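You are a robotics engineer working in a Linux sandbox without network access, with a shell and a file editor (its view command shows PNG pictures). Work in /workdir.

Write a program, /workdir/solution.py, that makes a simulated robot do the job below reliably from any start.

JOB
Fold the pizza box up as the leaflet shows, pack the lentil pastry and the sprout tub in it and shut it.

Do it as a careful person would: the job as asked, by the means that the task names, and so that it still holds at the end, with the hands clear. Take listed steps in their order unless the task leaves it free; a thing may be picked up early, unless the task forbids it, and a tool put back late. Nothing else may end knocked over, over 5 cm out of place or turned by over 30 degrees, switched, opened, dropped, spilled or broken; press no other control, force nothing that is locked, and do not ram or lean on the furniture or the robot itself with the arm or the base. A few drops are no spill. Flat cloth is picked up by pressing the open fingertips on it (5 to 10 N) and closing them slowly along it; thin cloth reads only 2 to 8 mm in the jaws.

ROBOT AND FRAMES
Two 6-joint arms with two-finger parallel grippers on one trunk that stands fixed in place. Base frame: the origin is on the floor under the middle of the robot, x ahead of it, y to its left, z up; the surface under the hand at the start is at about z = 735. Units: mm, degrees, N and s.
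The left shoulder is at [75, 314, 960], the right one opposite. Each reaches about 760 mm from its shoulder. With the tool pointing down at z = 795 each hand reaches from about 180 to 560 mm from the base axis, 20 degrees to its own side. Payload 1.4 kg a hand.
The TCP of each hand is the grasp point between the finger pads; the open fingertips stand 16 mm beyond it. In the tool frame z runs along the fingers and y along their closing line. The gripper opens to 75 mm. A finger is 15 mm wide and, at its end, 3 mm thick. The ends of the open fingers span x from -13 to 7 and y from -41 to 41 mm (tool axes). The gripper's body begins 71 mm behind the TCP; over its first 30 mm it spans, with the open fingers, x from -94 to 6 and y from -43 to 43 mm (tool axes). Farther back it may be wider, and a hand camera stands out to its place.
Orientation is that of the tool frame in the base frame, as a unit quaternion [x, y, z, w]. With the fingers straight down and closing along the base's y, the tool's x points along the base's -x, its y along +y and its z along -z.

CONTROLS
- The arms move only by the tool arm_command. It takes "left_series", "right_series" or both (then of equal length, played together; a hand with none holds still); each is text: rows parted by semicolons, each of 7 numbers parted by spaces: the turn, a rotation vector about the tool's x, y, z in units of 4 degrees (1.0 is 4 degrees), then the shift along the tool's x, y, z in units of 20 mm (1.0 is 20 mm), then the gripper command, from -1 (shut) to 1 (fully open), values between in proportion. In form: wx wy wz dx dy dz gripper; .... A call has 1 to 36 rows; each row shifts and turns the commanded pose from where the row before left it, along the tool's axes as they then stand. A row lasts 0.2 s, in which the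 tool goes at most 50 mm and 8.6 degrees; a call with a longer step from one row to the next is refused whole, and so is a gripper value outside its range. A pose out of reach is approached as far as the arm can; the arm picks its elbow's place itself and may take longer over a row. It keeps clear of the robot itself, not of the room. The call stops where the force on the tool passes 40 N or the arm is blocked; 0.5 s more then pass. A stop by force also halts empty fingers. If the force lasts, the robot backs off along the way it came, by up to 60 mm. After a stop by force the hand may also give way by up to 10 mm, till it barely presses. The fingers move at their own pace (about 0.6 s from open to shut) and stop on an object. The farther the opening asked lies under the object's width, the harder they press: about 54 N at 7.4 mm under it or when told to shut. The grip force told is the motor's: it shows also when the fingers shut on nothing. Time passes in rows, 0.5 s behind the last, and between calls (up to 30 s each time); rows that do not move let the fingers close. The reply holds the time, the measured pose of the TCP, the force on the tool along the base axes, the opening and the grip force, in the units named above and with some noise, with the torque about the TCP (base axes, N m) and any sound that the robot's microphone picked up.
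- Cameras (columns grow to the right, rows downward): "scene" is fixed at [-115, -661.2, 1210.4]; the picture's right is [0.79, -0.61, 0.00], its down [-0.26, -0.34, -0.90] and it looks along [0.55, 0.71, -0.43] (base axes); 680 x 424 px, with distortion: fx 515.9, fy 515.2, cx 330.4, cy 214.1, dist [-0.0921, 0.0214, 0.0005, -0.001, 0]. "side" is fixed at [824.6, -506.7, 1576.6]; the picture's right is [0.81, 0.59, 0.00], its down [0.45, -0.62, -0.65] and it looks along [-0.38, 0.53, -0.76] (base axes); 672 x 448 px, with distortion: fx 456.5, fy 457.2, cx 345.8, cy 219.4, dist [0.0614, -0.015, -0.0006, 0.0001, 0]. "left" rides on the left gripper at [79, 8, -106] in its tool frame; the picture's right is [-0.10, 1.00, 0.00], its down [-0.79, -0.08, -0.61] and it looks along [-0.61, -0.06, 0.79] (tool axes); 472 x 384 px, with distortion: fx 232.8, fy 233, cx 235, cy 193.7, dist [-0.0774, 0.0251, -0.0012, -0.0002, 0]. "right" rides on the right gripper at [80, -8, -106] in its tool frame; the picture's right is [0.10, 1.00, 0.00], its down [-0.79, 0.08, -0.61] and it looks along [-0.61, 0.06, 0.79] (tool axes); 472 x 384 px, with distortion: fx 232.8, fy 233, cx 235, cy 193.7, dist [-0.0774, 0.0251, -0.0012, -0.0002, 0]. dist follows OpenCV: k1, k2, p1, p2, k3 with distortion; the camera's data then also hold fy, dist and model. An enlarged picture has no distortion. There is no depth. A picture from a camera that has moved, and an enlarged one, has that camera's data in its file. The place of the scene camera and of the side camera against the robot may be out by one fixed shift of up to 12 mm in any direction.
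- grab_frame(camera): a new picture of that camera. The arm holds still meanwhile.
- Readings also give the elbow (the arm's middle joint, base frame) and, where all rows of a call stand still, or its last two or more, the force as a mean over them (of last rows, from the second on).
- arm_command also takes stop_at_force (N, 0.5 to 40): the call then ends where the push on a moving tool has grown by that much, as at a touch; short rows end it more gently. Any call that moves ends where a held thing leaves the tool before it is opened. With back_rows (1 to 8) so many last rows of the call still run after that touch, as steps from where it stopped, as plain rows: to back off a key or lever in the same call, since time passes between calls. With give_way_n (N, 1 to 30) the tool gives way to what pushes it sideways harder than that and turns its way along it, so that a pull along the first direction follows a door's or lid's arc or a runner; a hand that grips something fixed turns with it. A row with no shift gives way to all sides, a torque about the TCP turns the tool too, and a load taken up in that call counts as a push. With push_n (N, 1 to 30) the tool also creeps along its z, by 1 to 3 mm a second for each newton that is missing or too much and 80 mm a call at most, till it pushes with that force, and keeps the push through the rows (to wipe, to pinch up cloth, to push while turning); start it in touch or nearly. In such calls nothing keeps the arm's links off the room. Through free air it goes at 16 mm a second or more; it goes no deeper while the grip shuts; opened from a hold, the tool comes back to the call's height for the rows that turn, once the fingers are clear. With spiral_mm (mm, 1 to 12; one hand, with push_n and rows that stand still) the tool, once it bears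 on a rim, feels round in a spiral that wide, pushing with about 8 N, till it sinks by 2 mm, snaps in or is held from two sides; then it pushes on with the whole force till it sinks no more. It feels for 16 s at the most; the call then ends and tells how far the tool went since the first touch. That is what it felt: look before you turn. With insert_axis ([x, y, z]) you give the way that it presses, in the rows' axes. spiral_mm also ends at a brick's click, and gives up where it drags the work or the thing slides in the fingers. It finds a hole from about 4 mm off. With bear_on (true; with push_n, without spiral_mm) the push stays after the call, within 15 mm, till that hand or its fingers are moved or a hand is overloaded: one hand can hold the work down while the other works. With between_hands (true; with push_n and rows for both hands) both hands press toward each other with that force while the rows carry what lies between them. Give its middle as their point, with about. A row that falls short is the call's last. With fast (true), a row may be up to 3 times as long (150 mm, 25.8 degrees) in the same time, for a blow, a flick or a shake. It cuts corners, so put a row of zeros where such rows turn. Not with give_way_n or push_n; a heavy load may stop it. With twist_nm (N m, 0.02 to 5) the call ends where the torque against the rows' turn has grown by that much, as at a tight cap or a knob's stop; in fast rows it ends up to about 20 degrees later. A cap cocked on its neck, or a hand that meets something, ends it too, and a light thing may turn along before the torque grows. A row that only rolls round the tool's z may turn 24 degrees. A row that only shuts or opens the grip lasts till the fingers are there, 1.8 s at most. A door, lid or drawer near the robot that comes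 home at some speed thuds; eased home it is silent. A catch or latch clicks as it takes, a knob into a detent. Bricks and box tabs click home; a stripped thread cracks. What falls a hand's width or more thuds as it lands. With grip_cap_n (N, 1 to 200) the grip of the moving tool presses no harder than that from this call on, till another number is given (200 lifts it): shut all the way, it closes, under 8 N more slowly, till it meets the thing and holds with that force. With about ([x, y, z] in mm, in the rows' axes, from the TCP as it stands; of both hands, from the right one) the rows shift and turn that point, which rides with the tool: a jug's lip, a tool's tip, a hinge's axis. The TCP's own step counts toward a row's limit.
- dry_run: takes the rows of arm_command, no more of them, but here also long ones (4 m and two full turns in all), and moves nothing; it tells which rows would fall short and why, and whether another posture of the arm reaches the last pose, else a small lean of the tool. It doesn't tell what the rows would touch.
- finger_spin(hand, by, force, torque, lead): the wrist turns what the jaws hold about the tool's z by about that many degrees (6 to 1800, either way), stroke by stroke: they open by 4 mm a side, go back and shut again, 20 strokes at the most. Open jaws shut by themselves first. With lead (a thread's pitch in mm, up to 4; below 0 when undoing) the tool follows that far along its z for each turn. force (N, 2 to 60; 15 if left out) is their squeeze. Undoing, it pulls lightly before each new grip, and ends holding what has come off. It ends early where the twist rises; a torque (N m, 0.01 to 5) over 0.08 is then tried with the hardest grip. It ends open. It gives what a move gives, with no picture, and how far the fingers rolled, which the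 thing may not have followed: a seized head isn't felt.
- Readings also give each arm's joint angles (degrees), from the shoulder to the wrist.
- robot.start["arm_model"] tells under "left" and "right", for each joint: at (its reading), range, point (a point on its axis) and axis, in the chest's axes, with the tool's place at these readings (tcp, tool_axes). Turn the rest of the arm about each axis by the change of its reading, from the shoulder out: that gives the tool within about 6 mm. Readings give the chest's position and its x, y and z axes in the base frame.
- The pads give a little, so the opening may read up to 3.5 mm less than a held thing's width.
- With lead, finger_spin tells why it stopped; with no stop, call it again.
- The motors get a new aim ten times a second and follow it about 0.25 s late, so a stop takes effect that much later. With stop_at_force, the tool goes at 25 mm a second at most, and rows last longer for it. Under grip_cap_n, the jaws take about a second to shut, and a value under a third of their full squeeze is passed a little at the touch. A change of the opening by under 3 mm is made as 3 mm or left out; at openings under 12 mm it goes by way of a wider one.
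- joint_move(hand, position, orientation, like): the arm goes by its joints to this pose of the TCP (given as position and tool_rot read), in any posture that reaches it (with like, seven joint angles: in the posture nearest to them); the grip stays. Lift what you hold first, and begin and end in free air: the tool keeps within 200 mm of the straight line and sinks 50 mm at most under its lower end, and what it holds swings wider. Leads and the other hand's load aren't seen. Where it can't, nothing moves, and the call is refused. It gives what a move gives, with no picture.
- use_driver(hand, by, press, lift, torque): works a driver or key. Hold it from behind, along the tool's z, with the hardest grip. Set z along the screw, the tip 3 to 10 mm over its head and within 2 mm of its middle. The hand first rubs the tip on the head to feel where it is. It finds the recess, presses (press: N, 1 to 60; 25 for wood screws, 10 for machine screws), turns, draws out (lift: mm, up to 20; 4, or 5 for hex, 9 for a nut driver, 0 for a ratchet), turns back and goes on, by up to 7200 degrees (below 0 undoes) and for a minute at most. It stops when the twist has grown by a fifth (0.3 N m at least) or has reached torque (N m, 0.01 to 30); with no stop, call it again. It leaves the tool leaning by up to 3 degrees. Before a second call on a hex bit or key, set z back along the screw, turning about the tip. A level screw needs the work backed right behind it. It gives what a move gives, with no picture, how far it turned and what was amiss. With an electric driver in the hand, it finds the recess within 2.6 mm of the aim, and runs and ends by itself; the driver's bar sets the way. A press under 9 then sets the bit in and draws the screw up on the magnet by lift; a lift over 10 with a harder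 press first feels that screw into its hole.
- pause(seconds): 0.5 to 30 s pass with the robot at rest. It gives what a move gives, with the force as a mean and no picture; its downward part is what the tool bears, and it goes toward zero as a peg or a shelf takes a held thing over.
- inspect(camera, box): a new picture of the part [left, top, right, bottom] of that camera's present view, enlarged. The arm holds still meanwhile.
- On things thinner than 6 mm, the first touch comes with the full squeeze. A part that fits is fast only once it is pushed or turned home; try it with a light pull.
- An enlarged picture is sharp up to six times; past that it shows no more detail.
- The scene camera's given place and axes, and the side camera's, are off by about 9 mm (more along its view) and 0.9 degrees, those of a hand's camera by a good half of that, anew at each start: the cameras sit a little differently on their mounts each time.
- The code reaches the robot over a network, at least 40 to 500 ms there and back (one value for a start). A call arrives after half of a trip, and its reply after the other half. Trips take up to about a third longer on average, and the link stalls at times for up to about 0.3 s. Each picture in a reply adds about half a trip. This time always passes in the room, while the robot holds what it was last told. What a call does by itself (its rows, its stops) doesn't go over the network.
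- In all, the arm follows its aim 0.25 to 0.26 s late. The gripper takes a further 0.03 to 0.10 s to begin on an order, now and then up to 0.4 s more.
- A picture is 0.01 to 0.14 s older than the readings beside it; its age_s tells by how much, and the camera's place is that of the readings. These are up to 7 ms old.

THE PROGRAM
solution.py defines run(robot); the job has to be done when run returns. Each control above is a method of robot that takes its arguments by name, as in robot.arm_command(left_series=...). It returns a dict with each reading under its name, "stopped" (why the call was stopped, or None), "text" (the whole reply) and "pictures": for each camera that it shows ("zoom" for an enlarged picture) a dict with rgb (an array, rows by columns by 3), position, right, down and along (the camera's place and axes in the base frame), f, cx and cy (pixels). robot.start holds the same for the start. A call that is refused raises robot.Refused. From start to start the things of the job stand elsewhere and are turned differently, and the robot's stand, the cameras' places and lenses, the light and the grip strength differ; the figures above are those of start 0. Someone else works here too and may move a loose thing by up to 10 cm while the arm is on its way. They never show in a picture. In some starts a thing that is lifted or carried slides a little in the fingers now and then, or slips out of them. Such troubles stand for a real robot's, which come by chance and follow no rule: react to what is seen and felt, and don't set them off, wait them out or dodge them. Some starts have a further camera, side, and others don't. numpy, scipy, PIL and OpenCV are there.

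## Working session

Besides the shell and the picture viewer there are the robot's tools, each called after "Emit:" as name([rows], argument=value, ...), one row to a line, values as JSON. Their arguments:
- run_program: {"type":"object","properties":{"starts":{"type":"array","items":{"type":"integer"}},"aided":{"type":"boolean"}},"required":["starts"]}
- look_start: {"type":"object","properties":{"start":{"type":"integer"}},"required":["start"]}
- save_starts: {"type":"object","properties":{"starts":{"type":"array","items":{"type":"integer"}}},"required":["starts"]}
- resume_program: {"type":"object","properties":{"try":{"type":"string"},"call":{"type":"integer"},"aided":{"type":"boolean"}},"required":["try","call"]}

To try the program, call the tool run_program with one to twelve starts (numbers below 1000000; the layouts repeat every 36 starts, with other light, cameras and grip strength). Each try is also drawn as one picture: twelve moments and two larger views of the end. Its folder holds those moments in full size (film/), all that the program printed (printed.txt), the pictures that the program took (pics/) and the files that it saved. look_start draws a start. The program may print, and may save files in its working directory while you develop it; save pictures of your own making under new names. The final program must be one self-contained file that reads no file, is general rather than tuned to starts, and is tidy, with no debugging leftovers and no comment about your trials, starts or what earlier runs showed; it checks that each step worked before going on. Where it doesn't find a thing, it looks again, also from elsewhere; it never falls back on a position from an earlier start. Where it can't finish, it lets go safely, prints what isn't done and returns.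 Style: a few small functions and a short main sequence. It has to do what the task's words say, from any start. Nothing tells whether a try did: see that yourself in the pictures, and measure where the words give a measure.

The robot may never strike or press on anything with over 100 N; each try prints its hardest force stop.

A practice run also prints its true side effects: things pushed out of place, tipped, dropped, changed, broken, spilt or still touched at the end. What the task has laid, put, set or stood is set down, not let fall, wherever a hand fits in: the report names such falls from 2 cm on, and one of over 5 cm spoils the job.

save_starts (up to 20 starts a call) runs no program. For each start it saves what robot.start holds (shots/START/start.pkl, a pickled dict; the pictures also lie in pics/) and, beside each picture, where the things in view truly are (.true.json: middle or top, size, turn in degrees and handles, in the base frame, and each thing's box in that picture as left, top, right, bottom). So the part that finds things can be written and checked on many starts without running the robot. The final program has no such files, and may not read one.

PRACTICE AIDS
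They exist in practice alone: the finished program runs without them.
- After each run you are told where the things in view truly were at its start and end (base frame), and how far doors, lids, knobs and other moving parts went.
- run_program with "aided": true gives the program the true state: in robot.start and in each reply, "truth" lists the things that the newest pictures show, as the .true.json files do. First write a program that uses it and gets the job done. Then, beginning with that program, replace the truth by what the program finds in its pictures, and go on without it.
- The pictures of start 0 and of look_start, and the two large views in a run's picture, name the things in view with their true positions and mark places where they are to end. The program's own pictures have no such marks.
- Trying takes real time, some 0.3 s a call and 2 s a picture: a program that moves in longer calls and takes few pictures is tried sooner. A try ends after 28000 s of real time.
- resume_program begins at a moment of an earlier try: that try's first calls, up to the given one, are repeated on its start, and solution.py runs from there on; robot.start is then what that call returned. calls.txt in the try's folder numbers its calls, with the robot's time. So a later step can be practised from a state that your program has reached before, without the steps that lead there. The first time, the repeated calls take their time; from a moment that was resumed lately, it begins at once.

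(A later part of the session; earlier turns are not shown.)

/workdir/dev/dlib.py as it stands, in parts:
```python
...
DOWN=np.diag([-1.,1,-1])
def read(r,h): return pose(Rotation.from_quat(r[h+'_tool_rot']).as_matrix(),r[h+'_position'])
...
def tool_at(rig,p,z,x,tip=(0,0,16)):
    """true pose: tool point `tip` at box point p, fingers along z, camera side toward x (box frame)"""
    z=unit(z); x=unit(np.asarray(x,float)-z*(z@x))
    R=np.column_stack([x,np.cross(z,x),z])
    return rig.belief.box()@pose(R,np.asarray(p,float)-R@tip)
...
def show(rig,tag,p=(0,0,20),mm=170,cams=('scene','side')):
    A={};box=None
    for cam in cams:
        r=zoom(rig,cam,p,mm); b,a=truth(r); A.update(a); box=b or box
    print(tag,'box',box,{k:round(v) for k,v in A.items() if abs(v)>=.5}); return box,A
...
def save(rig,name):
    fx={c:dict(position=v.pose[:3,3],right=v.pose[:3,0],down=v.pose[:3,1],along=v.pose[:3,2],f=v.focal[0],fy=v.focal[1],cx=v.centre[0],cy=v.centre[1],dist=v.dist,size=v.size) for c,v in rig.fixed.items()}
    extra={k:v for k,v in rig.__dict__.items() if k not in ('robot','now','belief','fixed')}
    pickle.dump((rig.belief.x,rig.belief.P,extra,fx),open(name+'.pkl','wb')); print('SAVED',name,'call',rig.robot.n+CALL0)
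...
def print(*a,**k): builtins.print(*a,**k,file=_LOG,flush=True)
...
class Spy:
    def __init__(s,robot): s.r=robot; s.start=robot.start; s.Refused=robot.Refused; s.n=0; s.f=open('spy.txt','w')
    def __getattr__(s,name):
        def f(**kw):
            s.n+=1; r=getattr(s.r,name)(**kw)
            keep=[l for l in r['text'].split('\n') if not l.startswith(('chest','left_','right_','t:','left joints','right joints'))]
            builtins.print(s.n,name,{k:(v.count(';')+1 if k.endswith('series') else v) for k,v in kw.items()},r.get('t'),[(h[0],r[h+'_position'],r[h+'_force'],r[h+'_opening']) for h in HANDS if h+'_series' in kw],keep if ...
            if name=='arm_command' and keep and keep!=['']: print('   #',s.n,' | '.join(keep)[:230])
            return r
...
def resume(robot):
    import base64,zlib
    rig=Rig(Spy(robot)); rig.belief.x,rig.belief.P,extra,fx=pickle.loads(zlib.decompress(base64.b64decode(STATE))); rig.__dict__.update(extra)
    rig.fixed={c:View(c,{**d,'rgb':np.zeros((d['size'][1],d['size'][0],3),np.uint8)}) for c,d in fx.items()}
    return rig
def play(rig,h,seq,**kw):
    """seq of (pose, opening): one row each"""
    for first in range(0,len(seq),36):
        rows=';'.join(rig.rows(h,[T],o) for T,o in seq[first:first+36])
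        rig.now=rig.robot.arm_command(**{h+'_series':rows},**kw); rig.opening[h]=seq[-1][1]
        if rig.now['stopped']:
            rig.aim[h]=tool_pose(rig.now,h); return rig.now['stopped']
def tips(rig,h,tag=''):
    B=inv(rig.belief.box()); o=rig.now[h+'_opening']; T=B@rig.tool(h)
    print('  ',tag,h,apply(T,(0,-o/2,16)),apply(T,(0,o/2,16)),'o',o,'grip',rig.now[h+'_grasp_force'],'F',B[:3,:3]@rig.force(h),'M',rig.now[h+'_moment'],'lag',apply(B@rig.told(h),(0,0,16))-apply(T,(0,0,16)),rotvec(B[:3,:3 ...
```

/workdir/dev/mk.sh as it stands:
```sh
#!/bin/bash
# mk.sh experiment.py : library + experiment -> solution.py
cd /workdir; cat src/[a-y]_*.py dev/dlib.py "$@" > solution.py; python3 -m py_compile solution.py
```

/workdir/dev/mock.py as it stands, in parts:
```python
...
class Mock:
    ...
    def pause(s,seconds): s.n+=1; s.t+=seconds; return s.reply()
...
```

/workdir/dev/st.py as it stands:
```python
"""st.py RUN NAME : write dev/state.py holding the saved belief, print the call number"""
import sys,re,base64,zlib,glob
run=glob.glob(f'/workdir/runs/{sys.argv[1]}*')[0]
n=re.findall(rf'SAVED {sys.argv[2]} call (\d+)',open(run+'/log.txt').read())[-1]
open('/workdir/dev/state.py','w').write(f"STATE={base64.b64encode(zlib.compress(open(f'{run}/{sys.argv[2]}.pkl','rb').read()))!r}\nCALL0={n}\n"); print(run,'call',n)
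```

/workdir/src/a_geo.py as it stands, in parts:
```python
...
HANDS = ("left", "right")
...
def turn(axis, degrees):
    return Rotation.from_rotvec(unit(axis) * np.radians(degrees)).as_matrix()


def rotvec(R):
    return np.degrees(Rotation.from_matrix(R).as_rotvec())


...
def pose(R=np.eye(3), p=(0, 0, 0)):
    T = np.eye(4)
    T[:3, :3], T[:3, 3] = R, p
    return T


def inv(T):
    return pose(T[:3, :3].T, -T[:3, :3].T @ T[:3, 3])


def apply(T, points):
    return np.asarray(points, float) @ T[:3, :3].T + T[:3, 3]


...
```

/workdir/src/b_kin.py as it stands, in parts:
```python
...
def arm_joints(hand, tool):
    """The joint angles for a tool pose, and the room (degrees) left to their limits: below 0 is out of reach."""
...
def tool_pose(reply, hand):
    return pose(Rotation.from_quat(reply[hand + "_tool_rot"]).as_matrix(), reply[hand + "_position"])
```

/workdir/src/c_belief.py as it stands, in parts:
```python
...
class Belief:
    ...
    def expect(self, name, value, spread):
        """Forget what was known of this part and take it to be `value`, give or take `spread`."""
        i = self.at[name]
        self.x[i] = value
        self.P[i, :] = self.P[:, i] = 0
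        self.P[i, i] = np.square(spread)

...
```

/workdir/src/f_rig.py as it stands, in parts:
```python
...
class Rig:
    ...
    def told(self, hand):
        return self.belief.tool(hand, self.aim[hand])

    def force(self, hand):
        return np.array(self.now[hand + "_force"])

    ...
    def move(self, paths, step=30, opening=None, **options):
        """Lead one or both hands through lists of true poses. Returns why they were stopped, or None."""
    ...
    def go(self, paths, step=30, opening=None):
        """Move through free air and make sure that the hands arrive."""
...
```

```bash
cd /workdir; cat $(ls -d runs/* | tail -1)/log.txt
```

```text
[[-1.7  1.1  4.   6.8  9.7 12.5 15.4 18.3 21.2]
 [68.3 68.1 67.8 67.5 67.2 66.7 66.2 65.6 65. ]]
   press right [-67.1 -10.2   0.7] [-142.   -10.7   -1.2] o 74.9 grip 0.0 F [ 0.6  0.7 23.3] M [0.3, 0.46, -0.06] lag [  0.5   0.4 -10.8] [ 0.4 -0.2 -0.4]
   closed right [-68.2 -11.9   0.4] [-135.5  -12.3   -1.4] o 67.3 grip 6.6 F [-4.4  2.1 23.9] M [0.25, -0.26, 0.1] lag [  1.2   2.1 -10.5] [ 1.  -0.1 -0.4]
   tilt right [-73.2 -11.9   2.9] [-116.  -12.   19.] o 45.7 grip 0.0 F [ 2.5  1.5 16.9] M [0.09, -0.47, 0.11] lag [-2.2  1.9 -9.2] [ 0.   0.6 -0.2]
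tilt box [412.0, -24.0, -5.0, 736.0, 0] {'near': 6}
free box [412.0, -24.0, -5.0, 736.0, 0] {'near': 6}
[[ 0.   3.7  7.4 11.2 14.9 18.7 22.5 26.3 30.2]
 [67.9 67.5 67.  66.4 65.7 64.8 63.9 62.8 61.7]]
   press right [-67.1 -10.6   0.4] [-141.3  -11.     0.1] o 74.2 grip 0.0 F [-5.2  1.4 23.1] M [0.1, -0.93, 0.2] lag [  0.2   0.8 -10.3] [ 0.6  0.2 -0.3]
   closed right [-67.6 -10.8   0.5] [-132.   -11.3   -0.7] o 64.4 grip 15.0 F [-4.3  5.3 20.9] M [-0.06, -0.71, 0.06] lag [-0.7  1.1 -9.9] [ 1.2  1.1 -0.4]
   tilt right [-79.6 -11.1   4.5] [-108.9  -10.9   22. ] o 34.2 grip 0.0 F [ 2.7  0.6 11.5] M [0.09, -0.23, -0.03] lag [ 1.1  1.  -7.7] [ 0.1 -0.7  0.3]
tilt box [407.0, -24.0, -4.0, 736.0, 0] {'near': 8}
free box [405.0, -24.0, -4.0, 736.0, 0] {'near': 8}
[[ 0.   4.4  8.8 13.3 17.8 22.3 26.8 31.4 36.1]
 [67.7 67.2 66.5 65.7 64.7 63.5 62.2 60.7 59.2]]
   press right [-67.  -10.7   0.6] [-141.5  -10.9    0.7] o 74.5 grip 0.0 F [-6.   1.6 23.4] M [0.12, -0.88, 0.23] lag [  0.3   0.8 -10.7] [ 0.3 -0.  -0.2]
   closed right [-66.9 -10.9   0.7] [-131.7  -11.2   -0. ] o 64.8 grip 15.4 F [-3.3  4.9 19.8] M [-0.05, -0.72, 0.15] lag [ -1.    1.1 -10.3] [ 0.5  0.6 -0.3]
   tilt right [-79.9 -11.4   5.8] [-110.9  -11.    28.6] o 38.5 grip 0.2 F [-0.6 -1.1  9.4] M [0.14, -0.21, 0.1] lag [ 5.   1.2 -9.8] [ 0.3 -0.1  0.6]
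tilt box [404.0, -25.0, -4.0, 736.0, 0] {'near': 17}
   # 20 right hand out of reach, approached as far as the arm can: row 3 (row 3: joint 4 at its end (1 is at the shoulder); short by 9.0 mm and 0.0 degrees)
free box [403.0, -25.0, -4.0, 736.0, 0] {'near': 17}
SAVED near call 47
```

```bash
cd /workdir; cat > dev/e8.py <<'E'
def run(robot):
    rig=resume(robot); b=rig.belief
    h='right'
    def T(ax,az,tilt,o):
        t=np.radians(tilt)
        return tool_at(rig,(ax,-10,az),(-np.sin(t),0,-np.cos(t)),(0,-1,0),tip=(0,-o/2,16))
    # friction of A: close by position beyond contact
    for dz in (-2,-11):
        ax=-64
        rig.go({h:[T(ax,12,-1,75)]},opening={h:75})
        rig.move({h:[T(ax,dz,-1,75)]},step=6); tips(rig,h,'press')
        for o in (70,66,62,58):
            play(rig,h,[(T(ax,dz,-1,max(o,69)),o)]*2); tips(rig,h,'close %d'%o)
        box,A=show(rig,'',(-110,-10,10),80,cams=('scene',))
        play(rig,h,[(T(ax,dz,-1,69),64),(T(ax,4,-1,69),64),(T(ax,12,-1,69),64)])
        box,A=show(rig,'free',(-110,-10,10),80,cams=('scene',)); b.expect('box',box[:3],[.5,.5,.4])
    dz=-13
    rig.go({h:[T(ax,12,-1.5,75)]},opening={h:75})
    rig.move({h:[T(ax,dz,-1.5,75)]},step=6); tips(rig,h,'press')
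    play(rig,h,[(T(ax,dz,-1.5,72),0)]+[(T(ax,dz,-1.5,69),0)]*4,grip_cap_n=15); tips(rig,h,'closed')
    for t in range(2,33,3):
        o=rig.now[h+'_opening']
        dz+=(rig.force(h)[2]-30)/4
        play(rig,h,[(T(ax,dz,t,o),0)]); tips(rig,h,'tilt %d'%t); box,A=show(rig,'',(-110,-10,10),80,cams=('scene',))
        if rig.now[h+'_opening']<50: break
E
dev/mk.sh dev/state.py dev/e8.py
```

```text
(no output)
```

Emit:
resume_program(try="013_start32", call=26, aided=true)

```text
start 32: the program ran to its end; ended at 75 s after 41 calls; force stops 1, the hardest at 40 N; side effects: pie box right side is still touched; picture: runs/017_start32/film.png
truly, at the start (base frame, mm): pizza box middle [417.0, -25.0, 736.0], turned 175.0 degrees; lentil pastry middle [325.0, 228.0, 749.0], turned -87.0 degrees; pizza box inside top [417.0, -26.0, 738.0], turned 175.0 degrees; sprout tub middle [452.0, 219.0, 752.0], turned -93.0 degrees; pizza box right back ear middle [297.0, -129.0, 736.0], turned to 0.0 degrees (shut 90.0, open 0.0); pizza box right side middle [307.0, -14.0, 736.0], turned to 0.0 degrees (shut 90.0, open 0.0); pizza box back wall middle [407.0, -140.0, 736.0], turned to -0.0 degrees (shut 90.0, open 0.0); pizza box right lid wing middle [296.0, -244.0, 736.0], turned to 0.0 degrees (shut 90.0, open 0.0); pizza box right front ear middle [318.0, 102.0, 736.0], turned to -0.0 degrees (shut 90.0, open 0.0); pizza box inner wall middle [433.0, 145.0, 736.0], turned to 0.0 degrees (shut 90.0, open 0.0); pizza box lid middle [396.0, -250.0, 736.0], turned to 0.0 degrees (shut 90.0, open 0.0); pizza box front wall middle [428.0, 91.0, 736.0], turned to -0.0 degrees (shut 90.0, open 0.0); pizza box wall top middle [431.0, 118.0, 736.0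], turned to -0.0 degrees (shut 90.0, open 0.0); pizza box left back ear middle [517.0, -150.0, 736.0], turned to 0.0 degrees (shut 90.0, open 0.0); pizza box left side middle [528.0, -35.0, 736.0], turned to 0.0 degrees (shut 90.0, open 0.0); pizza box left lid wing middle [496.0, -263.0, 736.0], turned to 0.0 degrees (shut 90.0, open 0.0)
truly, at the end (base frame, mm): pizza box middle [422.0, -27.0, 736.0], turned 175.0 degrees; lentil pastry middle [325.0, 228.0, 749.0], turned -87.0 degrees; pizza box inside top [422.0, -29.0, 738.0], turned 175.0 degrees; sprout tub middle [452.0, 219.0, 752.0], turned -93.0 degrees; pizza box right side middle [316.0, -17.0, 749.0], turned to 32.5 degrees (shut 90.0, open 0.0); pizza box right back ear middle [305.0, -131.0, 749.0], turned to 0.4 degrees (shut 90.0, open 0.0); pizza box right front ear middle [327.0, 100.0, 749.0], turned to 0.1 degrees (shut 90.0, open 0.0); pizza box back wall middle [411.0, -142.0, 736.0], turned to 0.2 degrees (shut 90.0, open 0.0); pizza box front wall middle [433.0, 88.0, 737.0], turned to 0.4 degrees (shut 90.0, open 0.0); pizza box wall top middle [436.0, 115.0, 737.0], turned to -0.0 degrees (shut 90.0, open 0.0); pizza box inner wall middle [439.0, 142.0, 737.0], turned to -0.0 degrees (shut 90.0, open 0.0); pizza box left side middle [532.0, -38.0, 737.0], turned to 0.0 degrees (shut 90.0, open 0.0); pizza box right lid wing middle [300.0, -246.0, 737.0], turned to 0.0 degrees (shut 90.0, open 0.0); pizza box left back ear middle [521.0, -152.0, 737.0], turned to 0.3 degrees (shut 90.0, open 0.0); pizza box lid middle [401.0, -252.0, 737.0], turned to -0.1 degrees (shut 90.0, open 0.0); pizza box left front ear middle [544.0, 79.0, 737.0], turned to 0.2 degrees (shut 90.0, open 0.0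)
truly, parts that move: pizza box right back ear turns from 90 (shut) to 0 (open) degrees: 0 at the start, 0 to 0.4 on the way, 0.4 at the end; pizza box right side turns from 90 (shut) to 0 (open) degrees: 0 at the start, 0 to 35.2 on the way, 32.5 at the end; pizza box back wall turns from 90 (shut) to 0 (open) degrees: -0 at the start, -0 to 0.2 on the way, 0.2 at the end; pizza box right lid wing turns from 90 (shut) to 0 (open) degrees: 0 at the start, 0 to 0 on the way, 0 at the end; pizza box right front ear turns from 90 (shut) to 0 (open) degrees: -0 at the start, -0 to 0.1 on the way, 0.1 at the end; pizza box inner wall turns from 90 (shut) to 0 (open) degrees: 0 at the start, 0 to 0 on the way, -0 at the end; pizza box lid turns from 90 (shut) to 0 (open) degrees: 0 at the start, -0.2 to 0 on the way, -0.1 at the end; pizza box front wall turns from 90 (shut) to 0 (open) degrees: -0 at the start, -0 to 0.4 on the way, 0.4 at the end
```

```bash
cd /workdir; cut -c1-150 $(ls -d runs/* | tail -1)/log.txt
```

```text
   press right [-64.4 -10.    2.2] [-139.2  -10.3    0.9] o 74.9 grip 0.0 F [-1.4 -0.3  7.3] M [0.01, -0.24, 0.01] lag [ 0.3  0.1 -4.2] [-0.1  0.  -0.
   close 70 right [-64.7 -10.4   1.8] [-134.2  -10.5    0.8] o 69.5 grip 0.0 F [-4.1  0.3 10. ] M [0.06, -0.42, 0.09] lag [ 0.4  0.4 -3.9] [ 0.2 -0.2 
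   close 66 right [-65.5 -10.3   1.9] [-132.5  -10.4    0.7] o 67.0 grip 8.9 F [-1.5  2.  11.4] M [0.0, -0.32, 0.04] lag [ 0.5  0.3 -3.9] [ 0.3 -0.  -
   close 62 right [-68.  -10.3   2. ] [-131.   -10.4    1. ] o 63.0 grip 5.5 F [-0.1  2.4 10. ] M [0.02, -0.11, 0.04] lag [ 1.   0.4 -4.1] [ 0.3 -0.  
   close 58 right [-70.3 -10.4   2. ] [-129.3  -10.5    1.2] o 59.0 grip 5.8 F [-1.   3.2  9.9] M [-0.05, -0.31, 0.01] lag [ 1.3  0.5 -4.2] [ 0.2 -0.3
 box [419.0, -25.0, -5.0, 736.0, 0] {}
free box [420.0, -25.0, -5.0, 736.0, 0] {}
   press right [-63.8 -10.9   0.8] [-138.2  -11.1   -1. ] o 74.5 grip 0.0 F [-2.5  1.9 20.3] M [0.1, -0.43, 0.04] lag [ -0.5   1.  -11.6] [ 0.4  0.4 -
   close 70 right [-64.7 -11.1   0.5] [-134.2  -11.3   -1.2] o 69.5 grip 0.0 F [-5.9  1.5 20.6] M [0.06, -0.62, 0.17] lag [  0.5   1.2 -11.3] [ 0.4  0
   close 66 right [-65.  -11.2   0.5] [-133.   -11.4   -1.2] o 68.0 grip 9.4 F [-6.   2.8 20. ] M [-0.04, -0.77, 0.16] lag [  0.5   1.3 -11.3] [ 0.1  
   # 15 stops so far: 1, the hardest at 40 N | stopped in row 1 (right hand): the force on the tool passed its limit at 40 N (the readings are from af
   close 62 right [-68.7 -11.8   3. ] [-130.6  -11.9    1.6] o 61.9 grip 0.2 F [-1.2 -1.5  2.4] M [-0.01, -0.02, 0.03] lag [0. 0. 0.] [0. 0. 0.]
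   # 16 stops so far: 1, the hardest at 40 N
   close 58 right [-71.2 -12.7   0.5] [-129.5  -12.9   -0.6] o 58.3 grip 0.5 F [-6.   0.8 25.4] M [0.22, -0.74, 0.15] lag [  1.8   2.8 -11.6] [ 1.2  0
 box [423.0, -26.0, -5.0, 736.0, 0] {'near': 1}
   # 18 stops so far: 1, the hardest at 40 N
free box [424.0, -27.0, -5.0, 736.0, 0] {'near': 1}
   # 20 stops so far: 1, the hardest at 40 N
   # 21 stops so far: 1, the hardest at 40 N
   # 22 stops so far: 1, the hardest at 40 N
   press right [-66.  -11.   -0.3] [-140.9  -11.4   -2.2] o 74.9 grip 0.0 F [-0.5  0.5 27.9] M [0.4, 0.46, -0.02] lag [  2.    1.2 -12.7] [ 0.5 -0.1 -
   # 23 stops so far: 1, the hardest at 40 N
   closed right [-68.3 -11.6  -0.2] [-136.7  -11.7   -1.8] o 68.4 grip 11.9 F [-4.3  2.8 25.5] M [0.12, -0.5, 0.06] lag [  4.    1.7 -12.9] [ 0.6 -0.2
   # 24 stops so far: 1, the hardest at 40 N
   tilt 2 right [-67.8 -12.   -0.1] [-135.8  -11.8    1.7] o 68.0 grip 11.0 F [-7.8  2.6 26.5] M [0.0, -1.11, 0.24] lag [  3.6   1.9 -13.7] [1.1 0.5 0
 box [420.0, -26.0, -5.0, 736.0, 0] {'near': 5}
   # 26 stops so far: 1, the hardest at 40 N
   tilt 5 right [-68.6 -12.3  -0.4] [-136.4  -12.4    5.2] o 68.0 grip 9.5 F [-5.8  3.  26.3] M [0.12, -1.2, 0.26] lag [  4.6   2.4 -14.4] [ 1.2  0.3 
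 box [420.0, -26.0, -5.0, 736.0, 0] {'near': 10}
   # 28 stops so far: 1, the hardest at 40 N
   tilt 8 right [-68.5 -12.    0.1] [-135.5  -12.     9.4] o 67.7 grip 16.3 F [-6.   3.2 25.7] M [0.12, -1.14, 0.26] lag [  4.3   2.  -15.9] [ 1.   0.
 box [420.0, -26.0, -5.0, 736.0, 0] {'near': 14}
   # 30 stops so far: 1, the hardest at 40 N
   tilt 11 right [-68.9 -12.5  -0.3] [-134.6  -12.5   12.8] o 67.0 grip 13.1 F [-4.   1.2 24.8] M [0.2, -1.18, 0.27] lag [  4.5   2.5 -16.8] [ 1.3 -0.
 box [420.0, -26.0, -5.0, 736.0, 0] {'near': 19}
   # 32 stops so far: 1, the hardest at 40 N
   tilt 14 right [-69.8 -13.1  -0.4] [-134.3  -13.    16.1] o 66.6 grip 10.3 F [-3.9  2.7 27.2] M [0.33, -1.2, 0.37] lag [  5.5   3.1 -18. ] [ 1.4 -0.
 box [420.0, -26.0, -5.0, 736.0, 0] {'near': 23}
   # 34 stops so far: 1, the hardest at 40 N
   tilt 17 right [-70.3 -13.4  -0.2] [-132.6  -13.2   20. ] o 65.5 grip 12.9 F [-1.2  3.6 27.4] M [0.26, -1.06, 0.27] lag [  5.6   3.3 -19.2] [ 1.1 -1
 box [420.0, -26.0, -5.0, 736.0, 0] {'near': 28}
   # 36 stops so far: 1, the hardest at 40 N
   tilt 20 right [-70.6 -13.3   0.1] [-131.1  -13.1   23.2] o 64.8 grip 9.8 F [-1.6  3.4 27.9] M [0.21, -1.19, 0.35] lag [  6.1   3.2 -20.1] [ 1.2 -0.
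 box [420.0, -26.0, -5.0, 736.0, 0] {'near': 33}
   # 38 stops so far: 1, the hardest at 40 N
   tilt 23 right [-76.6 -14.7   1. ] [-129.5  -13.5   25.4] o 58.3 grip 8.3 F [ 2.2  4.2 25.2] M [0.08, -0.86, 0.08] lag [  9.2   4.1 -20.7] [ 1.4 -1.
 box [420.0, -26.0, -5.0, 736.0, 0] {'near': 35}
   # 40 stops so far: 1, the hardest at 40 N
   tilt 26 right [-84.2 -13.9   1.8] [-126.9  -12.2   25.8] o 49.0 grip 4.0 F [-0.2  2.6 23.2] M [0.09, -0.76, 0.04] lag [ 15.4   3.  -22.4] [ 1.3 -3.
 box [422.0, -27.0, -5.0, 736.0, 0] {'near': 34}
```

```bash
cd /workdir; python3 - <<'E'
s=open('dev/dlib.py').read()
s=s.replace("if name=='arm_command' and keep and keep!=['']: print('   #',s.n,' | '.join(keep)[:230])",
"""keep=[l for l in keep if l and not l.startswith('stops so far')]
            if name in ('arm_command','pause') and keep: print('   #',s.n,' | '.join(keep)[:200])
            if name=='arm_command' and s.rig is not None: pickle.dump((dict(s.rig.aim),{k:v for k,v in r.items() if k not in ('truth','pictures')},kw),s.raw); s.raw.flush()""")
s=s.replace("s.f=open('spy.txt','w')","s.f=open('spy.txt','w'); s.raw=open('raw.pkl','wb'); s.rig=None")
s=s.replace("rig.__dict__.update(extra)\n","rig.__dict__.update(extra); rig.robot.rig=rig\n")
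s=s.replace("""'o',o,'grip',rig.now[h+'_grasp_force'],'F',B[:3,:3]@rig.force(h),'M',rig.now[h+'_moment'],'lag',apply(B@rig.told(h),(0,0,16))-apply(T,(0,0,16)),rotvec(B[:3,:3]@rig.told(h)[:3,:3]@T[:3,:3].T))""","""'o',o,'g',rig.now[h+'_grasp_force'],'F',(B[:3,:3]@rig.force(h)).round(),'lag',(apply(B@rig.told(h),(0,0,16))-apply(T,(0,0,16))).round())""")
s+='''
def sync(rig,tag,p=(0,0,20),mm=250,cams=('scene',)):
    box,A=show(rig,tag,p,mm,cams)
    if box: rig.belief.expect('box',box[:3],[.5,.5,.4])
    for k,v in A.items(): rig.belief.expect(k,v,.1)
    return A
'''
open('dev/dlib.py','w').write(s)
E
cat > dev/e9.py <<'E'
def stroke(a,th0,tmax,L=48.2,step=4):
    def E(th): return np.array([a+L*np.cos(np.radians(th)),L*np.sin(np.radians(th))-2.8])
    s=E(th0)[1]+ (2.0 if th0<3 else 0)
    out=[]
    for th in np.arange(th0,100,.5):
        e=E(th); o=np.sqrt(e@e-s*s); out.append((np.degrees(np.arctan2(e[1],e[0])-np.arctan2(s,o)),o))
    out=np.array(out); ts=np.linspace(out[0,0],tmax,int(np.ceil(tmax/step))+1)
    return list(zip(ts,np.interp(ts,*out.T)))
def run(robot):
    rig=resume(robot); b=rig.belief
    h='right'
    def T(a,az,tilt,o):
        t=np.radians(tilt)
        return tool_at(rig,(-86.5+a,-10,az),(-np.sin(t),0,-np.cos(t)),(0,-1,0),tip=(0,-o/2,16))
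    th=0; a=21
    def plant(t0,ow,press):
        rig.go({h:[T(a,12,t0,ow)]},opening={h:ow}); dz=2.8-press/2.4
        rig.move({h:[T(a,dz,t0,ow)]},step=6); tips(rig,h,'press'); return dz
    for k in range(4):
        press,cap,tmax=(26,14,18) if th<5 else (20,9,22)
        S=stroke(a,th,tmax)
        t0,o0=S[0]; ow=min(75,o0+9)
        dz=plant(t0,ow,press)
        play(rig,h,[(T(a,dz,t0,(ow+o0)/2),0)]+[(T(a,dz,t0,o0),0)]*4,grip_cap_n=cap); tips(rig,h,'closed %.1f'%o0)
        for t,o in S[1:]:
            dz+=(rig.force(h)[2]-press)/5-.04*press
            play(rig,h,[(T(a,dz,t,o),0)]); tips(rig,h,'tilt %d %.1f'%(t,o))
            if rig.now[h+'_opening']<o-7: break
        show(rig,'top',(-110,-10,10),80,cams=('scene',))
        o1=min(75,rig.now[h+'_opening']+8)
        play(rig,h,[(T(a,dz,t,o),o1),(T(a,4,t,o),o1),(T(a,12,t,o),o1)],grip_cap_n=200)
        th=sync(rig,'free',(-110,-10,10),80)['near']
        if th>45: break
    save(rig,'near')
    ow=a+48.2*np.cos(np.radians(th))+10
    dz=plant(0,ow,12)
    play(rig,h,[(T(a,dz,t,o),o) for t,o in zip(np.linspace(3,20,8),np.linspace(ow-8,a*.94+1.4,8))]); tips(rig,h,'over')
    show(rig,'top',(-110,-10,10),80,cams=('scene',))
    o=a*.94+1.4
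    play(rig,h,[(T(a,dz,20,o),o+30),(T(a,4,20,o),o+30),(T(a,12,10,o),o+30),(T(a,40,0,o),o+30),(T(a,70,0,o),o+30)])
    sync(rig,'free',(-110,-10,10),80); rig.robot.pause(seconds=20); sync(rig,'free',(-110,-10,10),80)
    save(rig,'near2')
E
dev/mk.sh dev/state.py dev/e9.py
```

```text
(no output)
```

Emit:
resume_program(try="013_start32", call=26, aided=true)

```text
start 32: the program crashed; ended at 86 s after 44 calls; force stops 0; side effects: none; picture: runs/018_start32/film.png
truly, at the start (base frame, mm): pizza box middle [417.0, -25.0, 736.0], turned 175.0 degrees; lentil pastry middle [325.0, 228.0, 749.0], turned -87.0 degrees; pizza box inside top [417.0, -26.0, 738.0], turned 175.0 degrees; sprout tub middle [452.0, 219.0, 752.0], turned -93.0 degrees; pizza box right back ear middle [297.0, -129.0, 736.0], turned to 0.0 degrees (shut 90.0, open 0.0); pizza box right side middle [307.0, -14.0, 736.0], turned to 0.0 degrees (shut 90.0, open 0.0); pizza box back wall middle [407.0, -140.0, 736.0], turned to -0.0 degrees (shut 90.0, open 0.0); pizza box right lid wing middle [296.0, -244.0, 736.0], turned to 0.0 degrees (shut 90.0, open 0.0); pizza box right front ear middle [318.0, 102.0, 736.0], turned to -0.0 degrees (shut 90.0, open 0.0); pizza box inner wall middle [433.0, 145.0, 736.0], turned to 0.0 degrees (shut 90.0, open 0.0); pizza box lid middle [396.0, -250.0, 736.0], turned to 0.0 degrees (shut 90.0, open 0.0); pizza box front wall middle [428.0, 91.0, 736.0], turned to -0.0 degrees (shut 90.0, open 0.0); pizza box wall top middle [431.0, 118.0, 736.0], turned to -0.0 degrees (shut 90.0, open 0.0); pizza box left back ear middle [517.0, -150.0, 736.0], turned to 0.0 degrees (shut 90.0, open 0.0); pizza box left side middle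 [528.0, -35.0, 736.0], turned to 0.0 degrees (shut 90.0, open 0.0); pizza box left lid wing middle [496.0, -263.0, 736.0], turned to 0.0 degrees (shut 90.0, open 0.0)
truly, at the end (base frame, mm): pizza box middle [415.0, -26.0, 736.0], turned 175.0 degrees; lentil pastry middle [325.0, 228.0, 749.0], turned -87.0 degrees; pizza box inside top [415.0, -27.0, 738.0], turned 175.0 degrees; sprout tub middle [452.0, 219.0, 752.0], turned -93.0 degrees; pizza box right side middle [305.0, -16.0, 741.0], turned to 9.7 degrees (shut 90.0, open 0.0); pizza box right back ear middle [295.0, -131.0, 741.0], turned to 0.1 degrees (shut 90.0, open 0.0); pizza box right front ear middle [316.0, 101.0, 741.0], turned to 0.0 degrees (shut 90.0, open 0.0); pizza box back wall middle [405.0, -141.0, 737.0], turned to 0.1 degrees (shut 90.0, open 0.0); pizza box front wall middle [426.0, 90.0, 737.0], turned to 0.2 degrees (shut 90.0, open 0.0); pizza box wall top middle [428.0, 117.0, 737.0], turned to -0.0 degrees (shut 90.0, open 0.0); pizza box inner wall middle [430.0, 144.0, 737.0], turned to -0.0 degrees (shut 90.0, open 0.0); pizza box left side middle [526.0, -35.0, 737.0], turned to 0.1 degrees (shut 90.0, open 0.0); pizza box right lid wing middle [295.0, -245.0, 737.0], turned to 0.1 degrees (shut 90.0, open 0.0); pizza box left back ear middle [515.0, -150.0, 737.0], turned to 0.1 degrees (shut 90.0, open 0.0); pizza box lid middle [395.0, -251.0, 737.0], turned to -0.1 degrees (shut 90.0, open 0.0); pizza box left front ear middle [536.0, 82.0, 737.0], turned to 0.3 degrees (shut 90.0, open 0.0)
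truly, parts that move: pizza box right back ear turns from 90 (shut) to 0 (open) degrees: 0 at the start, 0 to 0.1 on the way, 0.1 at the end; pizza box right side turns from 90 (shut) to 0 (open) degrees: 0 at the start, 0 to 27.6 on the way, 9.7 at the end; pizza box back wall turns from 90 (shut) to 0 (open) degrees: -0 at the start, -0 to 0.1 on the way, 0.1 at the end; pizza box right lid wing turns from 90 (shut) to 0 (open) degrees: 0 at the start, 0 to 0.1 on the way, 0.1 at the end; pizza box right front ear turns from 90 (shut) to 0 (open) degrees: -0 at the start, -0 to -0 on the way, 0 at the end; pizza box inner wall turns from 90 (shut) to 0 (open) degrees: 0 at the start, 0 to 0 on the way, -0 at the end; pizza box lid turns from 90 (shut) to 0 (open) degrees: 0 at the start, -0.1 to 0 on the way, -0.1 at the end; pizza box front wall turns from 90 (shut) to 0 (open) degrees: -0 at the start, -0 to 0.2 on the way, 0.2 at the end
Traceback (most recent call last):
  File "solution.py", line 643, in run
    dz=plant(0,ow,12)
  File "solution.py", line 624, in plant
    rig.go({h:[T(a,12,t0,ow)]},opening={h:ow}); dz=2.8-press/2.4
    ~~~~~~^^^^^^^^^^^^^^^^^^^^^^^^^^^^^^^^^^^^
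  File "solution.py", line 487, in go
    stopped = self.move(paths, step, opening)
  File "solution.py", line 477, in move
    self.now = self.robot.arm_command(**series, **options)
               ~~~~~~~~~~~~~~~~~~~~~~^^^^^^^^^^^^^^^^^^^^^
  File "solution.py", line 577, in f
    s.n+=1; r=getattr(s.r,name)(**kw)
              ~~~~~~~~~~~~~~~~~^^^^^^
Refused: 1.09362 is not a number from -1 to 1
```

```bash
cd /workdir; cut -c1-150 $(ls -d runs/* | tail -1)/log.txt
```

```text
   press right [-66.1  -9.7   1. ] [-141.   -10.4   -0.9] o 74.9 g 0.1 F [ 0. -1. 20.] lag [ 1.  0. -9.]
   closed 69.3 right [-67.3 -11.    0.7] [-134.3  -11.5   -1.1] o 67.0 g 9.1 F [-5.  2. 20.] lag [ 1.  1. -9.]
   tilt 2 69.0 right [-67.8 -11.3   0.7] [-134.3  -11.7    3. ] o 66.6 g 15.5 F [-5.  2. 21.] lag [  1.   2. -11.]
   tilt 6 68.6 right [-67.9 -11.7   0.6] [-133.8  -12.1    7.4] o 66.2 g 13.8 F [-5.  3. 23.] lag [  1.   2. -13.]
   tilt 10 68.0 right [-68.9 -12.9  -0.2] [-133.7  -13.2   12. ] o 65.9 g 11.5 F [-3.  4. 26.] lag [  2.   3. -14.]
   tilt 14 67.4 right [-69.8 -13.2  -0.4] [-132.8  -13.4   16.4] o 65.2 g 15.4 F [-2.  2. 27.] lag [  3.   3. -15.]
   tilt 18 66.6 right [-70.  -13.    0.3] [-131.   -13.    20.8] o 64.4 g 10.9 F [-1.  3. 25.] lag [  3.   3. -16.]
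top box [415.0, -24.0, -5.0, 736.0, 0] {'near': 27}
free box [415.0, -25.0, -5.0, 736.0, 0] {'near': 7}
   press right [-63.6 -11.4   1.7] [-138.5  -11.4    0.6] o 74.9 g 0.1 F [-3. -2. 12.] lag [-2.  1. -7.]
   closed 68.8 right [-65.1 -11.5   1.8] [-132.4  -11.5    0.7] o 67.3 g 7.5 F [-2.  3. 11.] lag [-1.  1. -7.]
   tilt 3 68.4 right [-65.  -11.8   1.6] [-132.3  -11.6    4.7] o 67.3 g 5.6 F [-5. -0. 13.] lag [-1.  2. -9.]
   tilt 7 67.9 right [-67.7 -12.3   1.2] [-131.4  -12.     8.5] o 64.1 g 6.1 F [-2.  3. 17.] lag [  0.   2. -11.]
   tilt 11 67.2 right [-69.4 -12.8   1.3] [-129.9  -12.2   13.3] o 61.6 g 10.2 F [-2.  2. 20.] lag [  1.   2. -13.]
   tilt 14 66.5 right [-69.6 -12.9   1.6] [-128.8  -12.4   17. ] o 61.2 g 7.7 F [-1.  6. 19.] lag [  2.   3. -13.]
   tilt 18 65.6 right [-70.  -12.9   1.9] [-127.4  -12.3   21.1] o 60.5 g 5.5 F [-1.  1. 20.] lag [  2.   3. -15.]
   tilt 22 64.6 right [-74.6 -12.9   2.5] [-120.1  -11.9   21.4] o 49.3 g 0.1 F [ 2.  2. 17.] lag [  2.   2. -14.]
top box [415.0, -25.0, -5.0, 736.0, 0] {'near': 8}
free box [414.0, -25.0, -5.0, 736.0, 0] {'near': 8}
   press right [-64.9 -10.    1.9] [-139.8   -9.9    1.3] o 74.9 g 0.1 F [-0.  5. 11.] lag [-1. -0. -7.]
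   closed 68.7 right [-66.3 -10.7   1.5] [-132.5  -10.8    0.8] o 66.2 g 5.6 F [-5.  1. 12.] lag [-0.  1. -7.]
   tilt 3 68.3 right [-67.6 -10.5   1.5] [-131.6  -10.5    5.2] o 64.1 g 9.8 F [-2.  4. 16.] lag [ 0.  1. -9.]
   tilt 7 67.7 right [-68.1 -10.9   1.4] [-131.1  -10.8    8.9] o 63.4 g 7.8 F [-4.  1. 17.] lag [  1.   1. -10.]
   tilt 11 67.0 right [-70.3 -11.4   1.4] [-129.6  -11.2   13.2] o 60.5 g 7.7 F [-3.  1. 20.] lag [  2.   1. -12.]
   tilt 14 66.2 right [-72.8 -11.4   1.7] [-127.7  -11.1   16.4] o 56.9 g 5.5 F [-3.  1. 19.] lag [  3.   1. -13.]
top box [415.0, -25.0, -5.0, 736.0, 0] {'near': 28}
free box [415.0, -25.0, -5.0, 736.0, 0] {'near': 9}
   press right [-64.7 -11.1   1.7] [-139.6  -11.     1.1] o 74.9 g 0.0 F [-3. -0. 14.] lag [-1.  1. -7.]
   closed 68.6 right [-66.6 -11.4   2. ] [-131.4  -11.4    1.2] o 64.8 g 6.3 F [-4.  2. 11.] lag [-1.  1. -7.]
   tilt 3 68.1 right [-68.9 -11.6   1.6] [-130.7  -11.5    5. ] o 61.9 g 8.9 F [-1.  4. 14.] lag [ 0.  2. -9.]
   tilt 7 67.5 right [-69.2 -12.    1.8] [-130.7  -11.9    8.8] o 61.9 g 7.6 F [-3.  1. 14.] lag [  1.   2. -11.]
   tilt 11 66.8 right [-71.3 -12.3   1.6] [-129.3  -11.9   12.7] o 59.0 g 9.8 F [-2.  2. 19.] lag [  2.   2. -13.]
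top box [415.0, -26.0, -5.0, 736.0, 0] {'near': 25}
free box [415.0, -26.0, -5.0, 736.0, 0] {'near': 10}
SAVED near call 69
```

```bash
cd /workdir; python3 dev/st.py 018 near; cat > dev/e10.py <<'E'
def run(robot):
    rig=resume(robot); b=rig.belief
    sync(rig,'start')
    def P(x,z,lean=45,y=-40):
        t=np.radians(lean); return tool_at(rig,(x,y,z),(np.sin(t),0,-np.cos(t)),(0,-1,0))
    def H(z): return tool_at(rig,(30,55,z),(0,-.4,-1),(0,1,0))
    rig.go({'right':[pose(p=(0,0,60))@rig.told('right'),P(-150,70),P(-150,15)]},opening={'right':0})
    rig.go({'left':[H(100),H(12)]},opening={'left':0})
    rig.move({'left':[H(-8)]},step=5); tips(rig,'left','hold')
    rig.move({'right':[P(-148,3.5),P(-124,3.5)]},step=5); tips(rig,'right','in'); sync(rig,'in')
    def arc(th,r=38): 
        t=np.radians(th); return P(-86.5-r*np.cos(t)-4*np.sin(t),1.4+r*np.sin(t)-4*np.cos(t))
    last=10
    for th,hold in ((60,0),(90,0),(110,0),(110,10),(125,0),(125,10)):
        rig.move({'right':[arc(a) for a in np.arange(last,th+.1,5)]},step=8); tips(rig,'right','push %d'%th)
        if hold: rig.robot.pause(seconds=hold)
        top=sync(rig,'top')['near']
        last=max(10,th-55)
        rig.move({'right':[arc(a) for a in np.arange(th,last-.1,-5)]},step=12); tips(rig,'right','back')
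        sync(rig,'free'); rig.robot.pause(seconds=10); sync(rig,'later')
    save(rig,'up')
E
dev/mk.sh dev/state.py dev/e10.py
```

```text
/workdir/runs/018_start32 call 69
```

Emit:
resume_program(try="018_start32", call=69, aided=true)

```text
start 32: the program crashed; ended at 91 s after 5 calls; force stops 0; side effects: none; picture: runs/019_start32/film.png
truly, at the start (base frame, mm): pizza box middle [417.0, -25.0, 736.0], turned 175.0 degrees; lentil pastry middle [325.0, 228.0, 749.0], turned -87.0 degrees; pizza box inside top [417.0, -26.0, 738.0], turned 175.0 degrees; sprout tub middle [452.0, 219.0, 752.0], turned -93.0 degrees; pizza box right back ear middle [297.0, -129.0, 736.0], turned to 0.0 degrees (shut 90.0, open 0.0); pizza box right side middle [307.0, -14.0, 736.0], turned to 0.0 degrees (shut 90.0, open 0.0); pizza box back wall middle [407.0, -140.0, 736.0], turned to -0.0 degrees (shut 90.0, open 0.0); pizza box right lid wing middle [296.0, -244.0, 736.0], turned to 0.0 degrees (shut 90.0, open 0.0); pizza box right front ear middle [318.0, 102.0, 736.0], turned to -0.0 degrees (shut 90.0, open 0.0); pizza box inner wall middle [433.0, 145.0, 736.0], turned to 0.0 degrees (shut 90.0, open 0.0); pizza box lid middle [396.0, -250.0, 736.0], turned to 0.0 degrees (shut 90.0, open 0.0); pizza box front wall middle [428.0, 91.0, 736.0], turned to -0.0 degrees (shut 90.0, open 0.0); pizza box wall top middle [431.0, 118.0, 736.0], turned to -0.0 degrees (shut 90.0, open 0.0); pizza box left back ear middle [517.0, -150.0, 736.0], turned to 0.0 degrees (shut 90.0, open 0.0); pizza box left side middle [528.0, -35.0, 736.0], turned to 0.0 degrees (shut 90.0, open 0.0); pizza box left lid wing middle [496.0, -263.0, 736.0], turned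 to 0.0 degrees (shut 90.0, open 0.0)
truly, at the end (base frame, mm): pizza box middle [415.0, -26.0, 736.0], turned 175.0 degrees; lentil pastry middle [325.0, 228.0, 749.0], turned -87.0 degrees; pizza box inside top [415.0, -27.0, 738.0], turned 175.0 degrees; sprout tub middle [452.0, 219.0, 752.0], turned -93.0 degrees; pizza box right side middle [305.0, -16.0, 741.0], turned to 9.7 degrees (shut 90.0, open 0.0); pizza box right back ear middle [295.0, -131.0, 741.0], turned to 0.1 degrees (shut 90.0, open 0.0); pizza box right front ear middle [316.0, 101.0, 741.0], turned to 0.0 degrees (shut 90.0, open 0.0); pizza box back wall middle [405.0, -141.0, 737.0], turned to 0.1 degrees (shut 90.0, open 0.0); pizza box right lid wing middle [295.0, -245.0, 737.0], turned to 0.1 degrees (shut 90.0, open 0.0); pizza box front wall middle [426.0, 90.0, 737.0], turned to 0.2 degrees (shut 90.0, open 0.0); pizza box lid middle [395.0, -251.0, 737.0], turned to -0.1 degrees (shut 90.0, open 0.0); pizza box wall top middle [428.0, 117.0, 737.0], turned to -0.0 degrees (shut 90.0, open 0.0); pizza box inner wall middle [430.0, 144.0, 737.0], turned to -0.0 degrees (shut 90.0, open 0.0); pizza box left side middle [526.0, -35.0, 737.0], turned to 0.1 degrees (shut 90.0, open 0.0); pizza box left back ear middle [515.0, -150.0, 737.0], turned to 0.1 degrees (shut 90.0, open 0.0); pizza box left front ear middle [536.0, 82.0, 737.0], turned to 0.3 degrees (shut 90.0, open 0.0)
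truly, parts that move: pizza box right back ear turns from 90 (shut) to 0 (open) degrees: 0 at the start, 0 to 0.1 on the way, 0.1 at the end; pizza box right side turns from 90 (shut) to 0 (open) degrees: 0 at the start, 0 to 27.6 on the way, 9.7 at the end; pizza box back wall turns from 90 (shut) to 0 (open) degrees: -0 at the start, -0 to 0.1 on the way, 0.1 at the end; pizza box right lid wing turns from 90 (shut) to 0 (open) degrees: 0 at the start, 0 to 0.1 on the way, 0.1 at the end; pizza box right front ear turns from 90 (shut) to 0 (open) degrees: -0 at the start, -0 to -0 on the way, 0 at the end; pizza box inner wall turns from 90 (shut) to 0 (open) degrees: 0 at the start, 0 to 0 on the way, -0 at the end; pizza box lid turns from 90 (shut) to 0 (open) degrees: 0 at the start, -0.1 to 0 on the way, -0.1 at the end; pizza box front wall turns from 90 (shut) to 0 (open) degrees: -0 at the start, -0 to 0.2 on the way, 0.2 at the end
Traceback (most recent call last):
  File "solution.py", line 614, in run
    rig.go({'right':[pose(p=(0,0,60))@rig.told('right'),P(-150,70),P(-150,15)]},opening={'right':0})
    ~~~~~~^^^^^^^^^^^^^^^^^^^^^^^^^^^^^^^^^^^^^^^^^^^^^^^^^^^^^^^^^^^^^^^^^^^^^^^^^^^^^^^^^^^^^^^^^^
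  File "solution.py", line 494, in go
    raise Trouble("a hand did not get where it has to go")
<run_path>.Trouble: a hand did not get where it has to go
```

```bash
cd /workdir; cut -c1-150 $(ls -d runs/* | tail -1)/log.txt
```

```text
start box [415.0, -26.0, -5.0, 736.0, 0] {'near': 10}
   # 2 right hand out of reach, approached as far as the arm can: row 11 (row 11: the arm would meet the robot's body; short by 12.0 mm and 0.0 degree
   # 3 right hand out of reach, approached as far as the arm can: row 1 (row 1: the arm would meet the robot's body; short by 21.0 mm and 0.0 degrees)
   # 4 right hand out of reach, approached as far as the arm can: row 1 (row 1: the arm would meet the robot's body; short by 22.0 mm and 0.0 degrees)
   # 5 right hand out of reach, approached as far as the arm can: row 1 (row 1: the arm would meet the robot's body; short by 24.0 mm and 0.0 degrees)
```

```bash
cd /workdir; python3 - <<'E'
s=open('dev/e10.py').read()
s=s.replace("lean=45,y=-40","lean=30,y=-50").replace("(0,-1,0))\n","(0,-1,0),tip=(0,-37.5,16))\n",1).replace("opening={'right':0}","opening={'right':75}")
s=s.replace("(30,55,z)","(55,65,z)").replace("P(-148,3.5),P(-124,3.5)","P(-146,2),P(-126,2),P(-124,6)").replace("-4*np","-2*np")
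s=s.replace("    rig.go({'right'","    print(apply(inv(b.box())@P(-150,15),[(0,37.5,16),(0,-37.5,16)]))\n    rig.go({'right'")
open('dev/e10.py','w').write(s)
E
dev/mk.sh dev/state.py dev/e10.py
```

```text
(no output)
```

Emit:
resume_program(try="018_start32", call=69, aided=true)

```text
start 32: the program crashed; ended at 90 s after 5 calls; force stops 0; side effects: none; picture: runs/020_start32/film.png
truly, at the start (base frame, mm): pizza box middle [417.0, -25.0, 736.0], turned 175.0 degrees; lentil pastry middle [325.0, 228.0, 749.0], turned -87.0 degrees; pizza box inside top [417.0, -26.0, 738.0], turned 175.0 degrees; sprout tub middle [452.0, 219.0, 752.0], turned -93.0 degrees; pizza box right back ear middle [297.0, -129.0, 736.0], turned to 0.0 degrees (shut 90.0, open 0.0); pizza box right side middle [307.0, -14.0, 736.0], turned to 0.0 degrees (shut 90.0, open 0.0); pizza box back wall middle [407.0, -140.0, 736.0], turned to -0.0 degrees (shut 90.0, open 0.0); pizza box right lid wing middle [296.0, -244.0, 736.0], turned to 0.0 degrees (shut 90.0, open 0.0); pizza box right front ear middle [318.0, 102.0, 736.0], turned to -0.0 degrees (shut 90.0, open 0.0); pizza box inner wall middle [433.0, 145.0, 736.0], turned to 0.0 degrees (shut 90.0, open 0.0); pizza box lid middle [396.0, -250.0, 736.0], turned to 0.0 degrees (shut 90.0, open 0.0); pizza box front wall middle [428.0, 91.0, 736.0], turned to -0.0 degrees (shut 90.0, open 0.0); pizza box wall top middle [431.0, 118.0, 736.0], turned to -0.0 degrees (shut 90.0, open 0.0); pizza box left back ear middle [517.0, -150.0, 736.0], turned to 0.0 degrees (shut 90.0, open 0.0); pizza box left side middle [528.0, -35.0, 736.0], turned to 0.0 degrees (shut 90.0, open 0.0); pizza box left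 lid wing middle [496.0, -263.0, 736.0], turned to 0.0 degrees (shut 90.0, open 0.0)
truly, at the end (base frame, mm): pizza box middle [415.0, -26.0, 736.0], turned 175.0 degrees; lentil pastry middle [325.0, 228.0, 749.0], turned -87.0 degrees; pizza box inside top [415.0, -27.0, 738.0], turned 175.0 degrees; sprout tub middle [452.0, 219.0, 752.0], turned -93.0 degrees; pizza box right side middle [305.0, -16.0, 741.0], turned to 9.7 degrees (shut 90.0, open 0.0); pizza box right back ear middle [295.0, -131.0, 741.0], turned to 0.1 degrees (shut 90.0, open 0.0); pizza box right front ear middle [316.0, 101.0, 741.0], turned to 0.0 degrees (shut 90.0, open 0.0); pizza box back wall middle [405.0, -141.0, 737.0], turned to 0.1 degrees (shut 90.0, open 0.0); pizza box right lid wing middle [295.0, -245.0, 737.0], turned to 0.1 degrees (shut 90.0, open 0.0); pizza box front wall middle [426.0, 90.0, 737.0], turned to 0.2 degrees (shut 90.0, open 0.0); pizza box lid middle [395.0, -251.0, 737.0], turned to -0.1 degrees (shut 90.0, open 0.0); pizza box wall top middle [428.0, 117.0, 737.0], turned to -0.0 degrees (shut 90.0, open 0.0); pizza box inner wall middle [430.0, 144.0, 737.0], turned to -0.0 degrees (shut 90.0, open 0.0); pizza box left side middle [526.0, -35.0, 737.0], turned to 0.1 degrees (shut 90.0, open 0.0); pizza box left back ear middle [515.0, -150.0, 737.0], turned to 0.1 degrees (shut 90.0, open 0.0); pizza box left front ear middle [536.0, 82.0, 737.0], turned to 0.3 degrees (shut 90.0, open 0.0)
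truly, parts that move: pizza box right back ear turns from 90 (shut) to 0 (open) degrees: 0 at the start, 0 to 0.1 on the way, 0.1 at the end; pizza box right side turns from 90 (shut) to 0 (open) degrees: 0 at the start, 0 to 9.7 on the way, 9.7 at the end; pizza box back wall turns from 90 (shut) to 0 (open) degrees: -0 at the start, -0 to 0.1 on the way, 0.1 at the end; pizza box right lid wing turns from 90 (shut) to 0 (open) degrees: 0 at the start, 0 to 0.1 on the way, 0.1 at the end; pizza box right front ear turns from 90 (shut) to 0 (open) degrees: -0 at the start, -0 to -0 on the way, 0 at the end; pizza box inner wall turns from 90 (shut) to 0 (open) degrees: 0 at the start, 0 to 0 on the way, -0 at the end; pizza box lid turns from 90 (shut) to 0 (open) degrees: 0 at the start, -0.1 to 0 on the way, -0.1 at the end; pizza box front wall turns from 90 (shut) to 0 (open) degrees: -0 at the start, -0 to 0.2 on the way, 0.2 at the end
Traceback (most recent call last):
  File "solution.py", line 615, in run
    rig.go({'right':[pose(p=(0,0,60))@rig.told('right'),P(-150,70),P(-150,15)]},opening={'right':75})
    ~~~~~~^^^^^^^^^^^^^^^^^^^^^^^^^^^^^^^^^^^^^^^^^^^^^^^^^^^^^^^^^^^^^^^^^^^^^^^^^^^^^^^^^^^^^^^^^^^
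  File "solution.py", line 494, in go
    raise Trouble("a hand did not get where it has to go")
<run_path>.Trouble: a hand did not get where it has to go
```

```bash
cd /workdir; cut -c1-150 $(ls -d runs/* | tail -1)/log.txt
```

```text
start box [415.0, -26.0, -5.0, 736.0, 0] {'near': 10}
[[-215.   -50.   -22.5]
 [-150.   -50.    15. ]]
   # 2 right hand out of reach, approached as far as the arm can: row 8 (row 8: the arm would meet the robot's body; short by 17.0 mm and 7.0 degrees)
   # 3 right hand out of reach, approached as far as the arm can: row 1 (row 1: the arm would meet the robot's body; short by 21.0 mm and 2.0 degrees)
   # 4 right hand out of reach, approached as far as the arm can: row 1 (row 1: the arm would meet the robot's body; short by 24.0 mm and 2.0 degrees)
   # 5 right hand out of reach, approached as far as the arm can: row 1 (row 1: the arm would meet the robot's body; short by 27.0 mm and 2.0 degrees)
```

```bash
cd /workdir; cat > dev/e11.py <<'E'
import re
def row(A,B,g=1):
    D=inv(A)@B; return " ".join(f"{v:.5f}" for v in (*rotvec(D[:3,:3])/4,*D[:3,3]/20,g))
def rand_pose(rng,h,p,lean):
    for _ in range(200):
        az=rng.uniform(0,360); l=rng.uniform(0,lean)
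        R=turn((np.cos(np.radians(az)),np.sin(np.radians(az)),0),l)@turn(Z,rng.uniform(-130,130))@DOWN
        T=pose(R,p)
        if arm_joints(h,T)[1]>3: return T
def run(robot):
    rng=np.random.default_rng(0); out=[]; A={h:tool_pose(robot.start,h) for h in HANDS}
    t0=time.time()
    n=0
    while n<150:
        T=rand_pose(rng,'right',(400,rng.uniform(-420,0),rng.uniform(750,950)),60)
        if T is None: continue
        U=pose(p=(-10,0,0))@T; k=0
        while arm_joints('right',pose(p=(-10,0,0))@U)[1]>1 and U[0,3]>120: U=pose(p=(-10,0,0))@U
        r=robot.dry_run(right_series=row(A['right'],T)+';'+row(T,U)); n+=1
        out.append(('body',T,U,r['text']))
        if n<6: print(r.keys(),r['text'])
    n=0
    while n<300:
        p=np.array([rng.uniform(300,430),rng.uniform(-120,100),rng.uniform(750,800)])
        L=rand_pose(rng,'left',p,35)
        d=turn(Z,rng.uniform(-50,50))@(0,-1,0); q=p+(0,0,rng.uniform(0,60)*(n%2))+np.cross(d,Z)*rng.uniform(-60,60)
        T=rand_pose(rng,'right',q+d*280,35)
        if T is None or L is None: continue
        U=pose(p=-d*280)@T
        if arm_joints('right',U)[1]<1: continue
        r=robot.dry_run(right_series=row(A['right'],T)+';'+row(T,U),left_series=row(A['left'],L)+';'+row(L,L)); n+=1
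        out.append(('arms',T,U,r['text'],L))
        if n<6: print(r['text'])
    pickle.dump(out,open('probe.pkl','wb')); print(time.time()-t0)
E
dev/mk.sh dev/e11.py
```

```text
(no output)
```

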